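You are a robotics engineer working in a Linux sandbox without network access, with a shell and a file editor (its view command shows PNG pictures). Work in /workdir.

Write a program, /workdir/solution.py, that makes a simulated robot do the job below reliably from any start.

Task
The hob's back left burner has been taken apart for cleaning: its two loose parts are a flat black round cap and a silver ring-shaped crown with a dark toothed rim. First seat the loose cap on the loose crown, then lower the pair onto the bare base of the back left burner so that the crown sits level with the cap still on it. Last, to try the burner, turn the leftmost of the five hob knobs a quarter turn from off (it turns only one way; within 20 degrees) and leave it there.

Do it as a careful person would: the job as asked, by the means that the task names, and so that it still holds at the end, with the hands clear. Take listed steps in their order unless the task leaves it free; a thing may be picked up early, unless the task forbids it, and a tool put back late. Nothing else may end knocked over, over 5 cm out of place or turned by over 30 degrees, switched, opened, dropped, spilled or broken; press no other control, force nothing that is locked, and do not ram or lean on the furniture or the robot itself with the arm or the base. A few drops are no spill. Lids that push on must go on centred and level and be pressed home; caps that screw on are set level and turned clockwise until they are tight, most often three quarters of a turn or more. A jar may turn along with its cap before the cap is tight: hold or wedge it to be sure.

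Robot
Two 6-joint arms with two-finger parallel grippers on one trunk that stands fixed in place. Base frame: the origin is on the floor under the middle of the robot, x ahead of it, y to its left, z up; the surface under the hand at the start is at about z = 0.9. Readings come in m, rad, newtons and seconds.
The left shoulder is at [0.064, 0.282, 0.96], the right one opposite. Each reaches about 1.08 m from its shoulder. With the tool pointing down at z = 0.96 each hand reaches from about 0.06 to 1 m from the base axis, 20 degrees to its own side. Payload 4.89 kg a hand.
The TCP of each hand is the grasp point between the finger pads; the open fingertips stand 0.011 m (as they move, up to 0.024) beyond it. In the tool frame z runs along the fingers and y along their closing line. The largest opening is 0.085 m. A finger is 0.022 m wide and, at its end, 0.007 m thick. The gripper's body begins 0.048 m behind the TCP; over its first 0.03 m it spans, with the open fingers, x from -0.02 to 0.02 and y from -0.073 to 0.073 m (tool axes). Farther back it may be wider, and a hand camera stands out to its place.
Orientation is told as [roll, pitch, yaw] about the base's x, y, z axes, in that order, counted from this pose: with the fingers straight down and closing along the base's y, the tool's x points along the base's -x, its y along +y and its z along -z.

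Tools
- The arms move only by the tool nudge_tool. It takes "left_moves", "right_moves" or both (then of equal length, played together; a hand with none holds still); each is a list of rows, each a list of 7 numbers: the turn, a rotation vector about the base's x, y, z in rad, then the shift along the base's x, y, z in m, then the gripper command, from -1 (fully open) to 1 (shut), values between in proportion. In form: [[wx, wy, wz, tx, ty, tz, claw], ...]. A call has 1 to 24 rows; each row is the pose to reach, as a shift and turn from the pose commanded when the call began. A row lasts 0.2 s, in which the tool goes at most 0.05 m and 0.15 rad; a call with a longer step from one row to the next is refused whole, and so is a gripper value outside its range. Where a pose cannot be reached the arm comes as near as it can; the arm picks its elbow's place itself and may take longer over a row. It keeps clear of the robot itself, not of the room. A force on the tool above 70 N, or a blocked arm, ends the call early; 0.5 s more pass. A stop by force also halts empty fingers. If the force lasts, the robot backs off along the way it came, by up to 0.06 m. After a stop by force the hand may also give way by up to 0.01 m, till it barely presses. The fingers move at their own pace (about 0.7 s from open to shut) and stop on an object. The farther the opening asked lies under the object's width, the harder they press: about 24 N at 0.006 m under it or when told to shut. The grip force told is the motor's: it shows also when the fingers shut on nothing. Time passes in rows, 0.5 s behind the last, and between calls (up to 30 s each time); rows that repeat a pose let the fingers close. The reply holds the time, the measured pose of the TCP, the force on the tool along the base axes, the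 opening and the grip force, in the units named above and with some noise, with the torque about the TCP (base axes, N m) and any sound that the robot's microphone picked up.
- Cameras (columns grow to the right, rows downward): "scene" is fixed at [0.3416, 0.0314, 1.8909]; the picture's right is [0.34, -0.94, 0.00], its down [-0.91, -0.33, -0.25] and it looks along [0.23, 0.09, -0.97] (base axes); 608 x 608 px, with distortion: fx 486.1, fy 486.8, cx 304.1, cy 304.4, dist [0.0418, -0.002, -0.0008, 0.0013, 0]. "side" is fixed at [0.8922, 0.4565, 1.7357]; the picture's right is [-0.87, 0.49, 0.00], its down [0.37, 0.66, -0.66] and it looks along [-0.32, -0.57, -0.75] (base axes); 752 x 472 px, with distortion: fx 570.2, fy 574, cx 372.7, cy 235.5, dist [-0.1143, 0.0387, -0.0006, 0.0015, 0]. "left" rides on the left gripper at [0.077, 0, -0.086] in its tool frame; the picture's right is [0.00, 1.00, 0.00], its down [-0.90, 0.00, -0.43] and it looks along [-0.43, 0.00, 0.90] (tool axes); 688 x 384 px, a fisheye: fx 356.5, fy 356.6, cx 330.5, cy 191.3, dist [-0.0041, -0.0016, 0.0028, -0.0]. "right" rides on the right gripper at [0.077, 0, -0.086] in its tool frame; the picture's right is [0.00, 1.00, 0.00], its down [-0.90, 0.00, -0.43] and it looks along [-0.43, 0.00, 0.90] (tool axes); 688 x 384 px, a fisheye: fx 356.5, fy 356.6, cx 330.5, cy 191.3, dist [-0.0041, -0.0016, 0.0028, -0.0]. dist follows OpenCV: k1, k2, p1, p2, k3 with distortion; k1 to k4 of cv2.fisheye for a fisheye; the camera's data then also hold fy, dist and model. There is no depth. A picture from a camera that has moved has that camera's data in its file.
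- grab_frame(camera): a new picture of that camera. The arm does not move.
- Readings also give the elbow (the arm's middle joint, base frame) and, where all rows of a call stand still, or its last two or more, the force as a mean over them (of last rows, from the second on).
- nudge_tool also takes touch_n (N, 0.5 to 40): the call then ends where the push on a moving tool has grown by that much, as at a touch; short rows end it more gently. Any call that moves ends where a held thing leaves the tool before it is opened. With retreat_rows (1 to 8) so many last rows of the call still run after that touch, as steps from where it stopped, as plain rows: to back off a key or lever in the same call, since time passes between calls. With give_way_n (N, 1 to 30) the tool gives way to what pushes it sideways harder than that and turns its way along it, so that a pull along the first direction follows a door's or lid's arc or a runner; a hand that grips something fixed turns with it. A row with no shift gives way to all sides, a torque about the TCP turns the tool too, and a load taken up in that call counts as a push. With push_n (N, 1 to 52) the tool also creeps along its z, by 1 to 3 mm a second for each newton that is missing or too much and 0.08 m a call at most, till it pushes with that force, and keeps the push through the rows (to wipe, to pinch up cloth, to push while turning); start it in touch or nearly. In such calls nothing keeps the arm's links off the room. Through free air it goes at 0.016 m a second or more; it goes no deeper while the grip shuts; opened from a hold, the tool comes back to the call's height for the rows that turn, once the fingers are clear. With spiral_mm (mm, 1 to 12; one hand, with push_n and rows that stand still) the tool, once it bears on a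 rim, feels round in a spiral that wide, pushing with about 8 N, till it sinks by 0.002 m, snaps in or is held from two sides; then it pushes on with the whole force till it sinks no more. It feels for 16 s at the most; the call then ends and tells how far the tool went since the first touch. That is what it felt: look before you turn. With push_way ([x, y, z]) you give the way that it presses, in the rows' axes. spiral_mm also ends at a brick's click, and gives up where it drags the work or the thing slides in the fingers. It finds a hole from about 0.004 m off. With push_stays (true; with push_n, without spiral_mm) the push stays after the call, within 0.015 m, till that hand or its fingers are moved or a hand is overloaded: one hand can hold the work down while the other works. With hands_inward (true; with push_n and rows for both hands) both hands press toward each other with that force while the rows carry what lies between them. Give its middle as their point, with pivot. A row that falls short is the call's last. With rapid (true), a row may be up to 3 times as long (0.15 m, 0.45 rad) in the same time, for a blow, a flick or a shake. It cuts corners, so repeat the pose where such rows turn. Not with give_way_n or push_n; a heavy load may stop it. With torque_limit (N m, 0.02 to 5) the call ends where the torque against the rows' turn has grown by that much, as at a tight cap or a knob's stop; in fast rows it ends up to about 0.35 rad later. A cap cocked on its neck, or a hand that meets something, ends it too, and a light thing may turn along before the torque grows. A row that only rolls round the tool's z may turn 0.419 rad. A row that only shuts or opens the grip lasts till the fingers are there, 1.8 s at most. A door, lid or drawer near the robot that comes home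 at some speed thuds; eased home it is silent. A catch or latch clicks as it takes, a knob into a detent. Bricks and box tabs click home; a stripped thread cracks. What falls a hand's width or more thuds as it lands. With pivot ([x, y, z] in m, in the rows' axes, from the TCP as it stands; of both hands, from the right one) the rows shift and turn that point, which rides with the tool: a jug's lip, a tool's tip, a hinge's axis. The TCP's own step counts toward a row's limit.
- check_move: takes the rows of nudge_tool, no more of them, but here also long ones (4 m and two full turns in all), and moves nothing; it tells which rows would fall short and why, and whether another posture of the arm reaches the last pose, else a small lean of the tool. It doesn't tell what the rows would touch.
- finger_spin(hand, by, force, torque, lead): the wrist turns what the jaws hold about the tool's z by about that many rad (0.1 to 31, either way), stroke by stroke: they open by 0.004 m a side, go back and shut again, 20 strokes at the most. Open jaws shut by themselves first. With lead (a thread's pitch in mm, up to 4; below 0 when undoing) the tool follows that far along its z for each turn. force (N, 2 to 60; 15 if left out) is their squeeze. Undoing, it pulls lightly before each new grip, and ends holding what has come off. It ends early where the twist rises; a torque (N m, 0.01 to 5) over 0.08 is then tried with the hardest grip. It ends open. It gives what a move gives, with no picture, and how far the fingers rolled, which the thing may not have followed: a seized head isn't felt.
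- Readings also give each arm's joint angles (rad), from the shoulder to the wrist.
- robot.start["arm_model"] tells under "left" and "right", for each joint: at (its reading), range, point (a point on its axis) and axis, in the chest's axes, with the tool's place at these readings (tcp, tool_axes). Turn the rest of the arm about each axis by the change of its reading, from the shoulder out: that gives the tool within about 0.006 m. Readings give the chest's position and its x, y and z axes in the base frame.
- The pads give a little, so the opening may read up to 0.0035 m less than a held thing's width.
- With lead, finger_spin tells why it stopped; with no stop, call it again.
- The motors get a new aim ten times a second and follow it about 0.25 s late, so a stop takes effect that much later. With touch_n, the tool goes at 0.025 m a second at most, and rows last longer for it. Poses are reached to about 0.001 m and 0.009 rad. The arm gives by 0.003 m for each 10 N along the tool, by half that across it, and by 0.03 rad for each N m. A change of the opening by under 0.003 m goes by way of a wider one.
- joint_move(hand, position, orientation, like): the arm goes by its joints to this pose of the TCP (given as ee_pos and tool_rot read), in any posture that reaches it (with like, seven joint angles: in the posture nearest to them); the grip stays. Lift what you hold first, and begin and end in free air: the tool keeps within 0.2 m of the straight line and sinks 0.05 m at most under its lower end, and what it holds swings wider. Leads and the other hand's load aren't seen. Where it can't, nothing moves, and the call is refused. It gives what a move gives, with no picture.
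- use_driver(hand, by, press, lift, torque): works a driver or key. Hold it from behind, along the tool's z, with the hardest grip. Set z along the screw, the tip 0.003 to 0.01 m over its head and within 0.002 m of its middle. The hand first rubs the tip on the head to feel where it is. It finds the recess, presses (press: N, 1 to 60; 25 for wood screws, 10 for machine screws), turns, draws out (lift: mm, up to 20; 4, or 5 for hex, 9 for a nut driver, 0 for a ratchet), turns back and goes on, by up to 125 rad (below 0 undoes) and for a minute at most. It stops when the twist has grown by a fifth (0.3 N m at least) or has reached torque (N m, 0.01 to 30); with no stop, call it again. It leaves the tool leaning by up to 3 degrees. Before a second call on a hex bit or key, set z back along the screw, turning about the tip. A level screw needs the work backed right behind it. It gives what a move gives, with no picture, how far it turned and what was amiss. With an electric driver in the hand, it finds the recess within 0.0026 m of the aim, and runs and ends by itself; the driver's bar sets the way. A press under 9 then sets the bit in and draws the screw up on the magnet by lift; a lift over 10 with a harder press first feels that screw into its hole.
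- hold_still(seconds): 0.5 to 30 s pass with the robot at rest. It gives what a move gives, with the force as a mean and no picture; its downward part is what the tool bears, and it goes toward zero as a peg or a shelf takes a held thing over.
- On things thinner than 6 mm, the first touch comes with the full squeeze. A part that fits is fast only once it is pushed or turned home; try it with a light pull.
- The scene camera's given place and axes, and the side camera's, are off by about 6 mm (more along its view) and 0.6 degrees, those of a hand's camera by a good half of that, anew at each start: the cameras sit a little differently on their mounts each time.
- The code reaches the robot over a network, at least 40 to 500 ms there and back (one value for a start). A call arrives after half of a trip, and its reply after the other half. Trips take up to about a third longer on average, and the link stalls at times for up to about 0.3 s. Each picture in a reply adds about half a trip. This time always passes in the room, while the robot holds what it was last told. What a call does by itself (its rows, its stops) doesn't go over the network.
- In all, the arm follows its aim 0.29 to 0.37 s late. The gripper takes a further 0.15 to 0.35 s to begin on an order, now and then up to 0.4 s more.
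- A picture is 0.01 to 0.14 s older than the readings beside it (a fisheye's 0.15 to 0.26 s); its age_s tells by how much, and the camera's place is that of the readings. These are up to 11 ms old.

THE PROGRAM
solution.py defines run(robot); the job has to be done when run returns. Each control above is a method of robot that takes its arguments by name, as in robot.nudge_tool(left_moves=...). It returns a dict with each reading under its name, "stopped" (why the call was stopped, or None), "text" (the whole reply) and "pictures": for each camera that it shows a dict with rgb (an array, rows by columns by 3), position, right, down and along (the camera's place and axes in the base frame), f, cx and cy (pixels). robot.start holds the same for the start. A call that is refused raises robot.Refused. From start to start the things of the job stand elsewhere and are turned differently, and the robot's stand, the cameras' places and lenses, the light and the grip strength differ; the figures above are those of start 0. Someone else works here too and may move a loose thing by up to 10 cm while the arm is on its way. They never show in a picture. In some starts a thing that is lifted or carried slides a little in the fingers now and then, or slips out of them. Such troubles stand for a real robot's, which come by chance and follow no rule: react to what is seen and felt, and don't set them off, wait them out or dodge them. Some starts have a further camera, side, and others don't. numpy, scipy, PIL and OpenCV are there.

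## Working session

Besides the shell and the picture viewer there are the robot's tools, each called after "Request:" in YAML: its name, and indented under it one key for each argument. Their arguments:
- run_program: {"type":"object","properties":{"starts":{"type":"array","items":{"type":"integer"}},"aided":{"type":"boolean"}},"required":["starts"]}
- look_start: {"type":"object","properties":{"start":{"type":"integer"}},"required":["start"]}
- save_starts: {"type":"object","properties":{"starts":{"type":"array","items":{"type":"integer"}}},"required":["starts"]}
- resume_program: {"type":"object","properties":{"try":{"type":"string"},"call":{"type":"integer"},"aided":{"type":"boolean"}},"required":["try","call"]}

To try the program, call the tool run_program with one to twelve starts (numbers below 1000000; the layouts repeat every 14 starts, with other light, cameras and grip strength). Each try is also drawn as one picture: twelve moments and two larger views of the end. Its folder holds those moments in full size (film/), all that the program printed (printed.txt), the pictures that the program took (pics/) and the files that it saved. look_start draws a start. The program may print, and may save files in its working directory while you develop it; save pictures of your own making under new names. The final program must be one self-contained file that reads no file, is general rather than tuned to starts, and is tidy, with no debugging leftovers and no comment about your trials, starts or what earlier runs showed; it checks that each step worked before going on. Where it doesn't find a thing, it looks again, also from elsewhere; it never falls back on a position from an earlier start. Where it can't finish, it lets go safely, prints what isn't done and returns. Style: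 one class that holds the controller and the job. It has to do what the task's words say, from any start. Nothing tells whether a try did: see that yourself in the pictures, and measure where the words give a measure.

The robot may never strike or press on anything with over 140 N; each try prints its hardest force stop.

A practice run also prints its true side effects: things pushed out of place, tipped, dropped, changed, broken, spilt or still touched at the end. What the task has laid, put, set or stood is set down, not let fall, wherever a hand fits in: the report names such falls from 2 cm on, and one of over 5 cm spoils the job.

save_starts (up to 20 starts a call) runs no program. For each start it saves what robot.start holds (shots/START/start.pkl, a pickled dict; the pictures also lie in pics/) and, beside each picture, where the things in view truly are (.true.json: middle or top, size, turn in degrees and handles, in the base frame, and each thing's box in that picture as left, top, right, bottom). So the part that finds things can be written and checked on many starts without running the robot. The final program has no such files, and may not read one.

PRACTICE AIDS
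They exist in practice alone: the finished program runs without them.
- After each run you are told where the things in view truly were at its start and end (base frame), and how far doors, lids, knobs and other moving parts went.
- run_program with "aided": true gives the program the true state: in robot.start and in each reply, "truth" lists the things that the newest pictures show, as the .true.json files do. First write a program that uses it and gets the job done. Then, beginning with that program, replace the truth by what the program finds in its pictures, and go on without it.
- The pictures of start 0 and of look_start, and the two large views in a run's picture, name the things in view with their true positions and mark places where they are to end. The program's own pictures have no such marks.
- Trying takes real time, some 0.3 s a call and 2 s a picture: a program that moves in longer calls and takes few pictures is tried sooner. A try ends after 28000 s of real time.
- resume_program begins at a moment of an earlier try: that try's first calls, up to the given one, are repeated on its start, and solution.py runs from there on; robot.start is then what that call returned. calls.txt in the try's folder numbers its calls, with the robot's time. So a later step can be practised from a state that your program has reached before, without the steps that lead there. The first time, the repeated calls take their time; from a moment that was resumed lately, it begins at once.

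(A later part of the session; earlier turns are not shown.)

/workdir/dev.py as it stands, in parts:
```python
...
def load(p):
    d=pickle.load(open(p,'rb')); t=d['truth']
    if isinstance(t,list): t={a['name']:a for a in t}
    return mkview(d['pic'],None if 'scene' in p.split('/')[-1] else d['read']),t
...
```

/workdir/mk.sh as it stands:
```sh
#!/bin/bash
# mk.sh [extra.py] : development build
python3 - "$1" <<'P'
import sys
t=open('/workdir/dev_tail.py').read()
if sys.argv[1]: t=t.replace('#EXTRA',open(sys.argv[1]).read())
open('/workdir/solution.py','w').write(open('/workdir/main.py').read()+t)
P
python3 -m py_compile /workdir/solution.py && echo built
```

Request:
run_program:
  starts: [1407,1408,1409,1410,1411,1412,1413]

```text
start 1407: the program ran to its end; ended at 206 s after 115 calls; force stops 0; side effects: none; picture: runs/020_start1407/film.png
truly, at the start (base frame, m): medium burner cap middle [0.479, -0.057, 0.904], turned -139.0 degrees; back left burner crown top [0.45, 0.1, 0.916], turned -90.0 degrees; medium burner crown middle [0.45, 0.1, 0.908], turned -90.0 degrees; back left burner knob middle [0.569, -0.053, 0.916], turned to 0.0 degrees (shut 0.0, open 150.0); middle burner knob middle [0.569, -0.185, 0.916], turned to 0.0 degrees (shut 0.0, open 150.0); front right burner knob middle [0.569, -0.251, 0.916], turned to 0.0 degrees (shut 0.0, open 150.0); front left burner knob middle [0.569, -0.119, 0.916], turned to 0.0 degrees (shut 0.0, open 150.0); back right burner knob middle [0.569, -0.317, 0.916], turned to 0.0 degrees (shut 0.0, open 150.0); small saucepan middle [0.738, -0.195, 0.996], turned -176.0 degrees; egg middle [0.805, -0.148, 0.975], turned 42.0 degrees; egg middle [0.824, -0.215, 0.975], turned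 148.0 degrees; wok burner cap middle [0.803, -0.186, 0.932], turned -90.0 degrees; small burner cap middle [0.699, 0.018, 0.935], turned -90.0 degrees; wok burner crown middle [0.803, -0.186, 0.924], turned -90.0 degrees; centre pan support middle [0.807, -0.185, 0.927], turned -90.0 degrees; small burner crown middle [0.699, 0.018, 0.926], turned -90.0 degrees
truly, at the end (base frame, m): medium burner cap middle [0.902, 0.026, 0.935], turned -139.0 degrees; back left burner crown top [0.903, 0.026, 0.934], turned -90.0 degrees; medium burner crown middle [0.903, 0.026, 0.926], turned -90.0 degrees; back left burner knob middle [0.569, -0.053, 0.916], turned to 89.3 degrees (shut 0.0, open 150.0); striped tea towel middle [0.666, 0.28, 0.911]; small burner cap middle [0.699, 0.018, 0.935], turned -90.0 degrees; small burner crown middle [0.699, 0.018, 0.926], turned -90.0 degrees; front left burner knob middle [0.569, -0.119, 0.916], turned to 0.0 degrees (shut 0.0, open 150.0)
truly, parts that move: back left burner knob turns from 0 (shut) to 150 (open) degrees: 0 at the start, 0 to 89.3 on the way, 89.3 at the end; middle burner knob turns from 0 (shut) to 150 (open) degrees: 0 at the start, 0 to 0 on the way, 0 at the end; front right burner knob turns from 0 (shut) to 150 (open) degrees: 0 at the start, 0 to 0 on the way, 0 at the end; front left burner knob turns from 0 (shut) to 150 (open) degrees: 0 at the start, 0 to 0 on the way, 0 at the end; back right burner knob turns from 0 (shut) to 150 (open) degrees: 0 at the start, 0 to 0 on the way, 0 at the end; pepper grinder head turns from 0 (shut) to 360 (open) degrees: 0 at the start, 0 to 0 on the way, 0 at the end; salt grinder head turns from 0 (shut) to 360 (open) degrees: -0 at the start, -0 to -0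 on the way, -0 at the end; kitchen timer dial turns from 0 (shut) to 355 (open) degrees: 0 at the start, 0 to 0 on the way, 0 at the end
Done: the burner is together and its knob is turned a quarter turn.

start 1408: the program ran to its end; ended at 216 s after 116 calls; force stops 0; side effects: none; picture: runs/020_start1408/film.png
truly, at the start (base frame, m): medium burner cap middle [0.412, 0.001, 0.904], turned -61.0 degrees; back left burner crown top [0.45, 0.15, 0.916], turned -90.0 degrees; medium burner crown middle [0.45, 0.15, 0.908], turned -90.0 degrees; back left burner knob middle [0.569, -0.003, 0.916], turned to 0.0 degrees (shut 0.0, open 150.0); middle burner knob middle [0.569, -0.135, 0.916], turned to 0.0 degrees (shut 0.0, open 150.0); front right burner knob middle [0.569, -0.201, 0.916], turned to 0.0 degrees (shut 0.0, open 150.0); front left burner knob middle [0.569, -0.069, 0.916], turned to 0.0 degrees (shut 0.0, open 150.0); back right burner knob middle [0.569, -0.267, 0.916], turned to 0.0 degrees (shut 0.0, open 150.0); small saucepan middle [0.739, -0.144, 0.996], turned -175.0 degrees; egg middle [0.805, -0.098, 0.975], turned 42.0 degrees; small burner cap middle [0.698, 0.068, 0.935], turned -90.0 degrees; small burner crown middle [0.698, 0.069, 0.926], turned -90.0 degrees; egg middle [0.824, -0.164, 0.975], turned 148.0 degrees
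truly, at the end (base frame, m): medium burner cap middle [0.903, 0.077, 0.935], turned -61.0 degrees; back left burner crown top [0.904, 0.077, 0.934], turned -90.0 degrees; medium burner crown middle [0.904, 0.077, 0.926], turned -90.0 degrees; back left burner knob middle [0.569, -0.003, 0.916], turned to 89.1 degrees (shut 0.0, open 150.0); striped tea towel middle [0.666, 0.33, 0.911]; small burner cap middle [0.698, 0.068, 0.935], turned -90.0 degrees; small burner crown middle [0.698, 0.069, 0.926], turned -90.0 degrees; front left burner knob middle [0.569, -0.069, 0.916], turned to 0.0 degrees (shut 0.0, open 150.0); middle burner knob middle [0.569, -0.135, 0.916], turned to 0.0 degrees (shut 0.0, open 150.0)
truly, parts that move: back left burner knob turns from 0 (shut) to 150 (open) degrees: 0 at the start, 0 to 89.1 on the way, 89.1 at the end; middle burner knob turns from 0 (shut) to 150 (open) degrees: 0 at the start, 0 to 0 on the way, 0 at the end; front right burner knob turns from 0 (shut) to 150 (open) degrees: 0 at the start, 0 to 0 on the way, 0 at the end; front left burner knob turns from 0 (shut) to 150 (open) degrees: 0 at the start, 0 to 0 on the way, 0 at the end; back right burner knob turns from 0 (shut) to 150 (open) degrees: 0 at the start, 0 to 0 on the way, 0 at the end; pepper grinder head turns from 0 (shut) to 360 (open) degrees: 0 at the start, 0 to 0 on the way, 0 at the end; salt grinder head turns from 0 (shut) to 360 (open) degrees: -0 at the start, -0 to -0 on the way, -0 at the end; kitchen timer dial turns from 0 (shut) to 355 (open) degrees: 0 at the start, 0 to 0 on the way, 0 at the end
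Done: the burner is together and its knob is turned a quarter turn.

start 1409: the program ran to its end; ended at 267 s after 149 calls; force stops 0; side effects: none; picture: runs/020_start1409/film.png
truly, at the start (base frame, m): medium burner cap middle [0.34, -0.012, 0.904], turned -2.0 degrees; back left burner crown top [0.4, 0.1, 0.916], turned -90.0 degrees; medium burner crown middle [0.4, 0.1, 0.908], turned -90.0 degrees; back left burner knob middle [0.519, -0.053, 0.916], turned to 0.0 degrees (shut 0.0, open 150.0); striped tea towel middle [0.616, 0.28, 0.911]; front left burner knob middle [0.519, -0.119, 0.916], turned to 0.0 degrees (shut 0.0, open 150.0); middle burner knob middle [0.519, -0.185, 0.916], turned to 0.0 degrees (shut 0.0, open 150.0); front right burner knob middle [0.519, -0.251, 0.916], turned to 0.0 degrees (shut 0.0, open 150.0); small burner cap middle [0.648, 0.018, 0.935], turned -90.0 degrees; small burner crown middle [0.648, 0.019, 0.926], turned -90.0 degrees; back right burner knob middle [0.519, -0.317, 0.916], turned to 0.0 degrees (shut 0.0, open 150.0); kitchen timer dial middle [0.815, 0.305, 0.948], turned to 0.0 degrees (shut 0.0, open 355.0); kitchen timer middle [0.815, 0.305, 0.917], turned -75.0 degrees
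truly, at the end (base frame, m): medium burner cap middle [0.854, 0.026, 0.935], turned -39.0 degrees; back left burner crown top [0.854, 0.027, 0.934], turned -90.0 degrees; medium burner crown middle [0.854, 0.027, 0.926], turned -90.0 degrees; back left burner knob middle [0.519, -0.053, 0.916], turned to 89.9 degrees (shut 0.0, open 150.0); striped tea towel middle [0.616, 0.28, 0.911]; small burner cap middle [0.648, 0.018, 0.935], turned -90.0 degrees; small burner crown middle [0.648, 0.019, 0.926], turned -90.0 degrees; top narrow unit drawer middle [0.54, 0.275, 0.778], slid to 0.0 (shut 0.0, open 0.66); front left burner knob middle [0.519, -0.119, 0.916], turned to 0.0 degrees (shut 0.0, open 150.0)
truly, parts that move: back left burner knob turns from 0 (shut) to 150 (open) degrees: 0 at the start, 0 to 89.9 on the way, 89.9 at the end; front left burner knob turns from 0 (shut) to 150 (open) degrees: 0 at the start, 0 to 0 on the way, 0 at the end; middle burner knob turns from 0 (shut) to 150 (open) degrees: 0 at the start, 0 to 0 on the way, 0 at the end; front right burner knob turns from 0 (shut) to 150 (open) degrees: 0 at the start, 0 to 0 on the way, 0 at the end; back right burner knob turns from 0 (shut) to 150 (open) degrees: 0 at the start, 0 to 0 on the way, 0 at the end; kitchen timer dial turns from 0 (shut) to 355 (open) degrees: 0 at the start, 0 to 0 on the way, 0 at the end; top narrow unit drawer slides from 0 (shut) to 660 (open) mm: 0 at the start, 0 to 0 on the way, 0 at the end; second narrow unit drawer slides from 0 (shut) to 660 (open) mm: 0 at the start, 0 to 0 on the way, 0 at the end
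Done: the burner is together and its knob is turned a quarter turn.

start 1410: the program ran to its end; ended at 241 s after 130 calls; force stops 0; side effects: none; picture: runs/020_start1410/film.png
truly, at the start (base frame, m): medium burner cap middle [0.4, -0.179, 0.904], turned 29.0 degrees; back left burner crown top [0.45, 0.05, 0.916], turned -90.0 degrees; medium burner crown middle [0.45, 0.05, 0.908], turned -90.0 degrees; back left burner knob middle [0.569, -0.103, 0.916], turned to 0.0 degrees (shut 0.0, open 150.0); front right burner knob middle [0.569, -0.301, 0.916], turned to 0.0 degrees (shut 0.0, open 150.0); back right burner knob middle [0.569, -0.367, 0.916], turned to 0.0 degrees (shut 0.0, open 150.0); middle burner knob middle [0.569, -0.235, 0.916], turned to 0.0 degrees (shut 0.0, open 150.0); striped tea towel middle [0.666, 0.23, 0.911]; front left burner knob middle [0.569, -0.169, 0.916], turned to 0.0 degrees (shut 0.0, open 150.0); small burner cap middle [0.698, -0.032, 0.935], turned -90.0 degrees; small burner crown middle [0.698, -0.032, 0.926], turned -90.0 degrees; small saucepan middle [0.738, -0.245, 0.996], turned -176.0 degrees
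truly, at the end (base frame, m): medium burner cap middle [0.903, -0.025, 0.935], turned 27.0 degrees; back left burner crown top [0.903, -0.024, 0.934], turned -93.0 degrees; medium burner crown middle [0.903, -0.024, 0.926], turned -93.0 degrees; back left burner knob middle [0.569, -0.103, 0.916], turned to 89.5 degrees (shut 0.0, open 150.0); striped tea towel middle [0.666, 0.23, 0.911]; small burner cap middle [0.698, -0.032, 0.935], turned -90.0 degrees; left pan support middle [0.38, 0.555, 0.922], turned 0.0 degrees; small burner crown middle [0.698, -0.032, 0.926], turned -90.0 degrees
truly, parts that move: back left burner knob turns from 0 (shut) to 150 (open) degrees: 0 at the start, 0 to 89.5 on the way, 89.5 at the end; front right burner knob turns from 0 (shut) to 150 (open) degrees: 0 at the start, 0 to 0 on the way, 0 at the end; back right burner knob turns from 0 (shut) to 150 (open) degrees: 0 at the start, 0 to 0 on the way, 0 at the end; middle burner knob turns from 0 (shut) to 150 (open) degrees: 0 at the start, 0 to 0 on the way, 0 at the end; front left burner knob turns from 0 (shut) to 150 (open) degrees: 0 at the start, 0 to 0 on the way, 0 at the end; pepper grinder head turns from 0 (shut) to 360 (open) degrees: 0 at the start, 0 to 0 on the way, 0 at the end; salt grinder head turns from 0 (shut) to 360 (open) degrees: -0 at the start, -0 to -0 on the way, -0 at the end; kitchen timer dial turns from 0 (shut) to 355 (open) degrees: 0 at the start, 0 to 0 on the way, 0 at the end
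Done: the burner is together and its knob is turned a quarter turn.

start 1411: the program ran to its end; ended at 214 s after 116 calls; force stops 0; side effects: none; picture: runs/020_start1411/film.png
truly, at the start (base frame, m): medium burner cap middle [0.421, -0.121, 0.904], turned 102.0 degrees; back left burner crown top [0.5, 0.1, 0.916], turned -90.0 degrees; medium burner crown middle [0.5, 0.1, 0.908], turned -90.0 degrees; back left burner knob middle [0.619, -0.053, 0.916], turned to 0.0 degrees (shut 0.0, open 150.0); front right burner knob middle [0.619, -0.251, 0.916], turned to 0.0 degrees (shut 0.0, open 150.0); middle burner knob middle [0.619, -0.185, 0.916], turned to 0.0 degrees (shut 0.0, open 150.0); back right burner knob middle [0.619, -0.317, 0.916], turned to 0.0 degrees (shut 0.0, open 150.0); front left burner knob middle [0.619, -0.119, 0.916], turned to 0.0 degrees (shut 0.0, open 150.0)
truly, at the end (base frame, m): medium burner cap middle [0.954, 0.026, 0.935], turned 102.0 degrees; back left burner crown top [0.954, 0.026, 0.934], turned -90.0 degrees; medium burner crown middle [0.954, 0.026, 0.926], turned -90.0 degrees; back left burner knob middle [0.619, -0.053, 0.916], turned to 90.1 degrees (shut 0.0, open 150.0); striped tea towel middle [0.716, 0.28, 0.911]; small burner cap middle [0.749, 0.018, 0.935], turned -90.0 degrees; small burner crown middle [0.749, 0.018, 0.926], turned -90.0 degrees; top narrow unit drawer middle [0.64, 0.275, 0.778], slid to 0.0 (shut 0.0, open 0.66); front left burner knob middle [0.619, -0.119, 0.916], turned to 0.0 degrees (shut 0.0, open 150.0)
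truly, parts that move: back left burner knob turns from 0 (shut) to 150 (open) degrees: 0 at the start, 0 to 90.1 on the way, 90.1 at the end; front right burner knob turns from 0 (shut) to 150 (open) degrees: 0 at the start, 0 to 0 on the way, 0 at the end; middle burner knob turns from 0 (shut) to 150 (open) degrees: 0 at the start, 0 to 0 on the way, 0 at the end; back right burner knob turns from 0 (shut) to 150 (open) degrees: 0 at the start, 0 to 0 on the way, 0 at the end; front left burner knob turns from 0 (shut) to 150 (open) degrees: 0 at the start, 0 to 0 on the way, 0 at the end; pepper grinder head turns from 0 (shut) to 360 (open) degrees: 0 at the start, 0 to 0 on the way, 0 at the end; salt grinder head turns from 0 (shut) to 360 (open) degrees: -0 at the start, -0 to -0 on the way, -0 at the end; top wide unit pan drawer slides from 0 (shut) to 660 (open) mm: 0 at the start, 0 to 0 on the way, 0 at the end
Done: the burner is together and its knob is turned a quarter turn.

start 1412: the program ran to its end; ended at 230 s after 116 calls; force stops 0; side effects: none; picture: runs/020_start1412/film.png
truly, at the start (base frame, m): medium burner cap middle [0.373, -0.105, 0.904], turned -121.0 degrees; back left burner crown top [0.45, 0.15, 0.916], turned -90.0 degrees; medium burner crown middle [0.45, 0.15, 0.908], turned -90.0 degrees; back left burner knob middle [0.569, -0.003, 0.916], turned to 0.0 degrees (shut 0.0, open 150.0); front right burner knob middle [0.569, -0.201, 0.916], turned to 0.0 degrees (shut 0.0, open 150.0); striped tea towel middle [0.666, 0.33, 0.911]; back right burner knob middle [0.569, -0.267, 0.916], turned to 0.0 degrees (shut 0.0, open 150.0); middle burner knob middle [0.569, -0.135, 0.916], turned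 to 0.0 degrees (shut 0.0, open 150.0); front left burner knob middle [0.569, -0.069, 0.916], turned to 0.0 degrees (shut 0.0, open 150.0); small burner cap middle [0.699, 0.068, 0.935], turned -90.0 degrees; small burner crown middle [0.699, 0.068, 0.926], turned -90.0 degrees
truly, at the end (base frame, m): medium burner cap middle [0.904, 0.076, 0.935], turned -120.0 degrees; back left burner crown top [0.903, 0.076, 0.934], turned -90.0 degrees; medium burner crown middle [0.903, 0.076, 0.926], turned -90.0 degrees; back left burner knob middle [0.569, -0.003, 0.916], turned to 88.6 degrees (shut 0.0, open 150.0); striped tea towel middle [0.666, 0.33, 0.911]; small burner cap middle [0.699, 0.068, 0.935], turned -90.0 degrees; small burner crown middle [0.699, 0.068, 0.926], turned -90.0 degrees; front left burner knob middle [0.569, -0.069, 0.916], turned to 0.0 degrees (shut 0.0, open 150.0); top narrow unit drawer middle [0.59, 0.325, 0.778], slid to 0.0 (shut 0.0, open 0.66); middle burner knob middle [0.569, -0.135, 0.916], turned to 0.0 degrees (shut 0.0, open 150.0)
truly, parts that move: back left burner knob turns from 0 (shut) to 150 (open) degrees: 0 at the start, 0 to 88.6 on the way, 88.6 at the end; front right burner knob turns from 0 (shut) to 150 (open) degrees: 0 at the start, 0 to 0 on the way, 0 at the end; back right burner knob turns from 0 (shut) to 150 (open) degrees: 0 at the start, 0 to 0 on the way, 0 at the end; middle burner knob turns from 0 (shut) to 150 (open) degrees: 0 at the start, 0 to 0 on the way, 0 at the end; front left burner knob turns from 0 (shut) to 150 (open) degrees: 0 at the start, 0 to 0 on the way, 0 at the end; top narrow unit drawer slides from 0 (shut) to 660 (open) mm: 0 at the start, 0 to 0 on the way, 0 at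 the end; second narrow unit drawer slides from 0 (shut) to 660 (open) mm: 0 at the start, 0 to 0 on the way, 0 at the end; top wide unit pan drawer slides from 0 (shut) to 660 (open) mm: 0 at the start, 0 to 0 on the way, 0 at the end
Done: the burner is together and its knob is turned a quarter turn.

start 1413: the program ran to its end; ended at 189 s after 115 calls; force stops 0; side effects: none; picture: runs/020_start1413/film.png
truly, at the start (base frame, m): medium burner cap middle [0.344, -0.131, 0.904], turned -136.0 degrees; back left burner crown top [0.45, 0.05, 0.916], turned -90.0 degrees; medium burner crown middle [0.45, 0.05, 0.908], turned -90.0 degrees; back left burner knob middle [0.569, -0.103, 0.916], turned to 0.0 degrees (shut 0.0, open 150.0); front right burner knob middle [0.569, -0.301, 0.916], turned to 0.0 degrees (shut 0.0, open 150.0); middle burner knob middle [0.569, -0.235, 0.916], turned to 0.0 degrees (shut 0.0, open 150.0); back right burner knob middle [0.569, -0.367, 0.916], turned to 0.0 degrees (shut 0.0, open 150.0); front left burner knob middle [0.569, -0.169, 0.916], turned to 0.0 degrees (shut 0.0, open 150.0); small saucepan middle [0.738, -0.245, 0.996], turned -176.0 degrees; egg middle [0.805, -0.198, 0.975], turned 42.0 degrees; egg middle [0.824, -0.265, 0.975], turned 148.0 degrees; small burner cap middle [0.698, -0.032, 0.935], turned -90.0 degrees; wok burner cap middle [0.803, -0.236, 0.932], turned -90.0 degrees; small burner crown middle [0.698, -0.032, 0.926], turned -90.0 degrees; wok burner crown middle [0.803, -0.236, 0.924], turned -90.0 degrees; centre pan support middle [0.807, -0.235, 0.927], turned -90.0 degrees
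truly, at the end (base frame, m): medium burner cap middle [0.904, -0.023, 0.935], turned -136.0 degrees; back left burner crown top [0.904, -0.024, 0.934], turned -90.0 degrees; medium burner crown middle [0.904, -0.024, 0.926], turned -90.0 degrees; back left burner knob middle [0.569, -0.103, 0.916], turned to 89.3 degrees (shut 0.0, open 150.0); striped tea towel middle [0.666, 0.23, 0.911]; small burner cap middle [0.698, -0.032, 0.935], turned -90.0 degrees; left pan support middle [0.38, 0.555, 0.922], turned 0.0 degrees; small burner crown middle [0.698, -0.032, 0.926], turned -90.0 degrees
truly, parts that move: back left burner knob turns from 0 (shut) to 150 (open) degrees: 0 at the start, 0 to 89.3 on the way, 89.3 at the end; front right burner knob turns from 0 (shut) to 150 (open) degrees: 0 at the start, 0 to 0 on the way, 0 at the end; middle burner knob turns from 0 (shut) to 150 (open) degrees: 0 at the start, 0 to 0 on the way, 0 at the end; back right burner knob turns from 0 (shut) to 150 (open) degrees: 0 at the start, 0 to 0 on the way, 0 at the end; front left burner knob turns from 0 (shut) to 150 (open) degrees: 0 at the start, 0 to 0 on the way, 0 at the end; pepper grinder head turns from 0 (shut) to 360 (open) degrees: 0 at the start, 0 to 0 on the way, 0 at the end; salt grinder head turns from 0 (shut) to 360 (open) degrees: -0 at the start, -0 to -0 on the way, -0 at the end; top wide unit pan drawer slides from 0 (shut) to 660 (open) mm: 0 at the start, 0 to 0 on the way, 0 at the end
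Done: the burner is together and its knob is turned a quarter turn.
```

```bash
cd /workdir && ls runs/019_start1406 | head; sed -n '62,70p' runs/019_start1406/calls.txt | cut -c1-260; grep -c . runs/019_start1406/calls.txt; grep -ihE "left the|thud|slid" runs/019_*/calls.txt | head -3 | cut -c1-200
```

```text
calls.txt
film
film.png
pics
printed.txt
solution.py
62 87.3 s nudge_tool
63 89.3 s nudge_tool
64 91.3 s nudge_tool
65 91.3 s check_move
66 92.9 s nudge_tool
67 92.9 s grab_frame
68 95.5 s nudge_tool
69 95.6 s grab_frame
70 97.8 s nudge_tool
240
```

```bash
cd /workdir && ls runs/019_start1406/pics | head -4; python3 - <<'E'
import glob,json,numpy as np,os,re
for d in sorted(glob.glob('runs/019_*')+glob.glob('runs/020_*')):
    out=[]; 
    for f in sorted(glob.glob(d+'/pics/*left.json')):
        j=json.load(open(f)); n=int(re.match(r'\d+',os.path.basename(f))[0])
        if n==0: continue
        p,r,dn,al=(np.array(j[k]) for k in('position','right','down','along'))
        z=-0.43*dn+0.903*al; x=-0.903*dn-0.43*al
        t=p-0.077*x+0.086*z; lean=np.degrees(np.arccos(np.clip(-z[2],-1,1)))
        if t[2]<0.94: out.append(f"G{n}({t[0]:.2f},{t[1]:.2f}{' L' if lean>15 else ''})")
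        elif t[2]<0.962: out.append(f"h{n}({t[0]:.2f},{t[1]:.2f})")
        elif lean>32: out.append(f"v{n}({t[0]+.034:.2f},{t[1]:.2f})")
        elif t[2]>1.03: out.append('.')
    if len(open(d+'/calls.txt').readlines())>117 or d.endswith('1400'): print(d[-4:],' '.join(out))
E
```

```text
000_left.json
000_left.png
000_right.json
000_right.png
1400 . . . . v37(0.90,0.03) . v52(0.47,-0.06) v62(0.45,0.10) G72(0.47,-0.06) h75(0.46,0.01) h78(0.47,0.10) v92(0.45,0.10) G97(0.45,0.10 L) h105(0.90,0.03) v118(0.91,0.03)
1401 . . . . . . v61(0.91,-0.02) . v77(0.42,-0.12) v85(0.39,-0.02) G92(0.42,-0.12) h96(0.41,-0.11) h98(0.41,-0.02) v113(0.39,-0.02) G118(0.39,-0.02 L) h125(0.90,-0.02) v139(0.91,-0.03)
1402 . . . . v39(0.90,0.08) . v54(0.48,-0.02) v64(0.45,0.15) G74(0.49,-0.02) v88(0.47,0.06) v96(0.45,0.15) G103(0.47,0.06) v115(0.47,0.06) v123(0.45,0.15) G130(0.47,0.07) v142(0.47,0.06) v150(0.45,0.15) G157(0.47,0.07) h160(0.47,0.06) h163(0.47,0.15) v176(0.45,0.15) G181(0.44,0.15 L) h188(0.90,0.08) v201(0.90,0.08)
1403 . . . . v37(0.90,0.03) . v51(0.38,-0.03) v61(0.45,0.10) G71(0.38,-0.03) h74(0.41,0.02) h77(0.47,0.10) v91(0.45,0.10) G96(0.45,0.10 L) v109(0.52,0.11) . v121(0.46,0.11) G126(0.46,0.11 L) h133(0.90,0.03) v147(0.90,0.03)
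1404 . . . . v39(0.91,0.03) . v53(0.41,-0.10) v63(0.45,0.10) G73(0.41,-0.09) h77(0.43,0.01) h80(0.47,0.10) h87(0.43,0.01) h90(0.47,0.10) v104(0.45,0.10) G109(0.45,0.10 L) h116(0.90,0.03) v130(0.91,0.03)
1405 . . . . v39(0.95,0.08) . v53(0.52,-0.07) v63(0.50,0.15) G73(0.52,-0.07) h76(0.51,0.06) v88(0.52,0.15) v100(0.52,0.14) G106(0.52,0.14) v121(0.50,-0.04) v130(0.52,0.14) v138(0.50,0.15) G147(0.50,-0.04) h150(0.50,0.06) h152(0.52,0.15) v166(0.50,0.15) G171(0.50,0.15 L) h178(0.95,0.08) v191(0.96,0.07)
1406 . . . . v39(0.90,0.08) . v53(0.41,-0.03) v63(0.45,0.15) G73(0.41,-0.03) v86(0.43,0.06) . v98(0.42,-0.01) v107(0.45,0.15) G117(0.42,-0.01) h120(0.43,0.06) v132(0.47,0.15) G138(0.48,0.14) v150(0.48,0.14) v158(0.49,0.12) G164(0.49,0.12 L) v178(0.45,-0.04) v187(0.45,0.15) G195(0.45,-0.04) h199(0.45,0.06) h201(0.47,0.15) h208(0.45,0.06) h210(0.47,0.15) v223(0.45,0.15) G228(0.45,0.15 L) v245(0.90,0.08) v259(0.91,0.08)
1409 . . . . v37(0.86,0.03) . v52(0.34,-0.01) v61(0.40,0.10) G68(0.34,-0.01) h72(0.36,0.02) v84(0.41,0.08) . v96(0.36,0.02) v105(0.40,0.10) G112(0.37,0.02) h116(0.36,0.02) h118(0.42,0.10) v132(0.40,0.10) G137(0.40,0.10 L) h144(0.85,0.03) v157(0.85,0.03)
1410 . . . . v37(0.90,-0.02) . v52(0.40,-0.18) v61(0.45,0.05) G71(0.40,-0.18) h74(0.43,-0.04) h77(0.47,0.05) v91(0.45,0.05) G96(0.45,0.05 L) v110(0.45,0.05) G115(0.45,0.05 L) h122(0.90,-0.02) v136(0.91,-0.02)
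```

```bash
cd /workdir && python3 - <<'E'
import cv2,glob,numpy as np
L=[(1401,85),(1402,74),(1402,88),(1403,96),(1403,121),(1404,87),(1405,76),(1405,88),(1406,86),(1406,132),(1406,150),(1406,158),(1409,72),(1409,84),(1410,96),(1410,110)]
ims=[]
for s,n in L:
    im=cv2.imread(glob.glob(f'runs/0*_start{s}/pics/{n:03d}_left.png')[0])
    im=cv2.resize((255*(im/255.)**.7).astype(np.uint8)[:,100:580],(300,240),interpolation=cv2.INTER_AREA)
    cv2.putText(im,f'{s} #{n}',(4,16),0,.55,(0,255,255),2); ims.append(im)
cv2.imwrite('my/final_events.png',np.vstack([np.hstack(ims[i:i+4]) for i in range(0,16,4)]))
E
```

```text
(no output)
```

View /workdir/my/final_events.png

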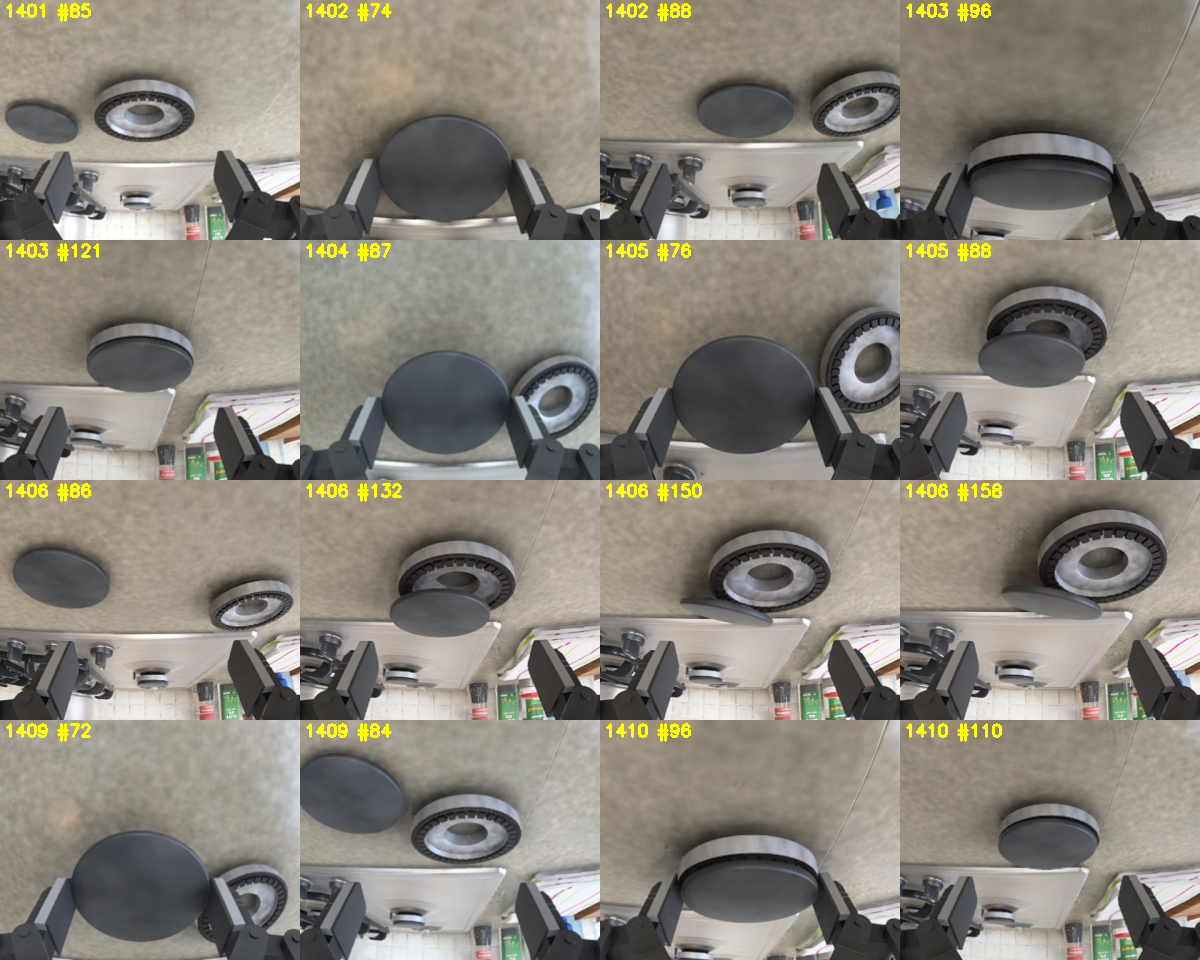

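View /workdir/runs/019_start1406/film.png

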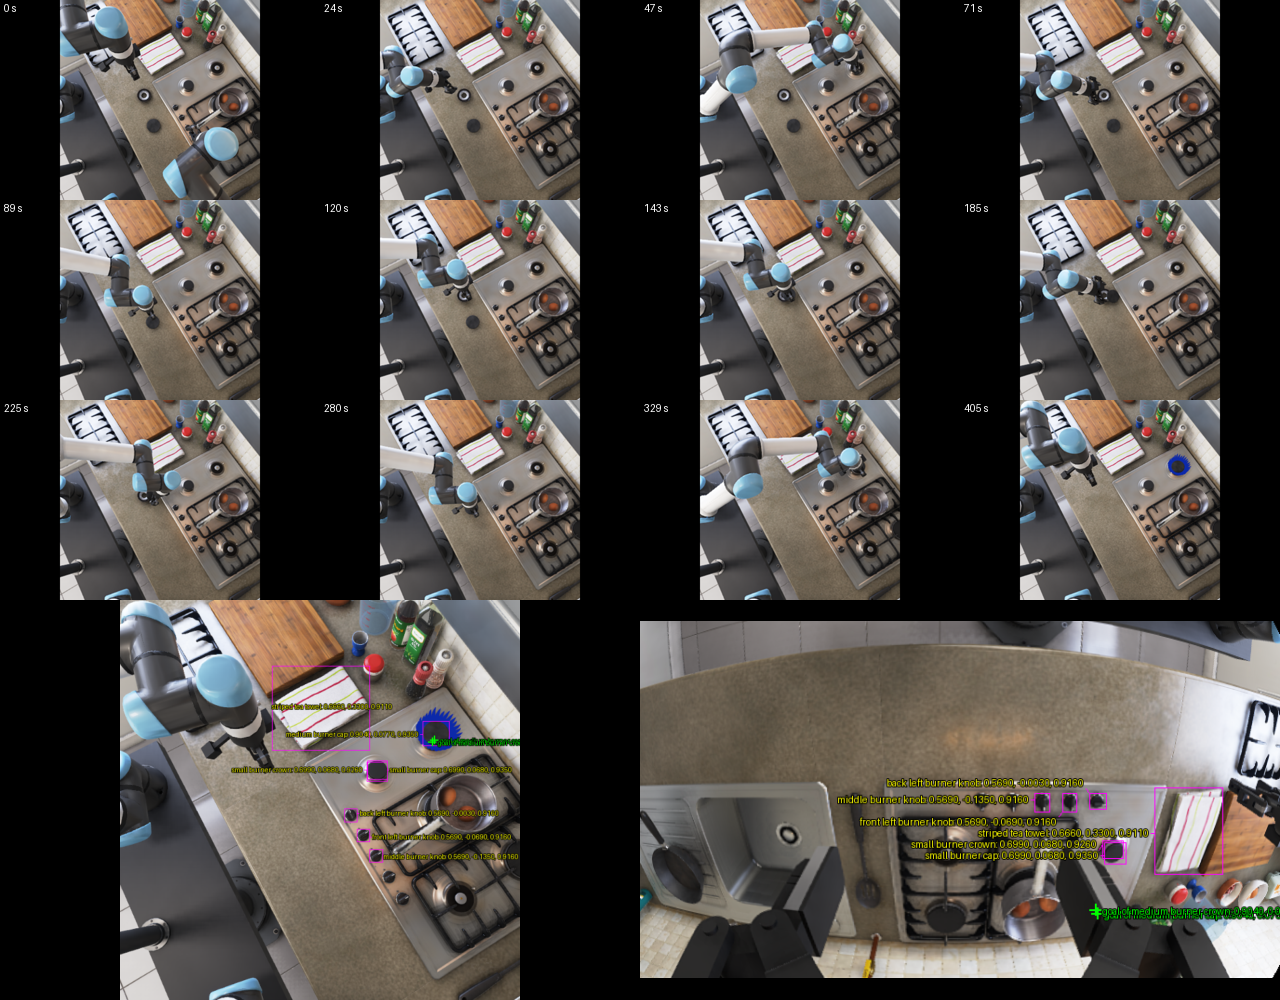

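```bash
cd /workdir && ./mk.sh && cat > outcome.py <<'E'
import sys,re
for d in sys.argv[1:]:
    t=open(d+'/log.txt').read()
    gf=[float(x) for x in re.findall(r'gf (\S+)',t) if float(x)>10]
    print(d.split('_start')[1],'calls',len(open(d+'/calls.txt').readlines()),'gf',round(sorted(gf)[len(gf)//2]),'slips',t.count('held thing'),'missed picks',t.count('< pick_up False'),'relower',t.count('< lower_into False'),'calib',t.count('CALIB'),open(d+'/printed.txt').read().strip()[:20])
E
```

```text
built
```

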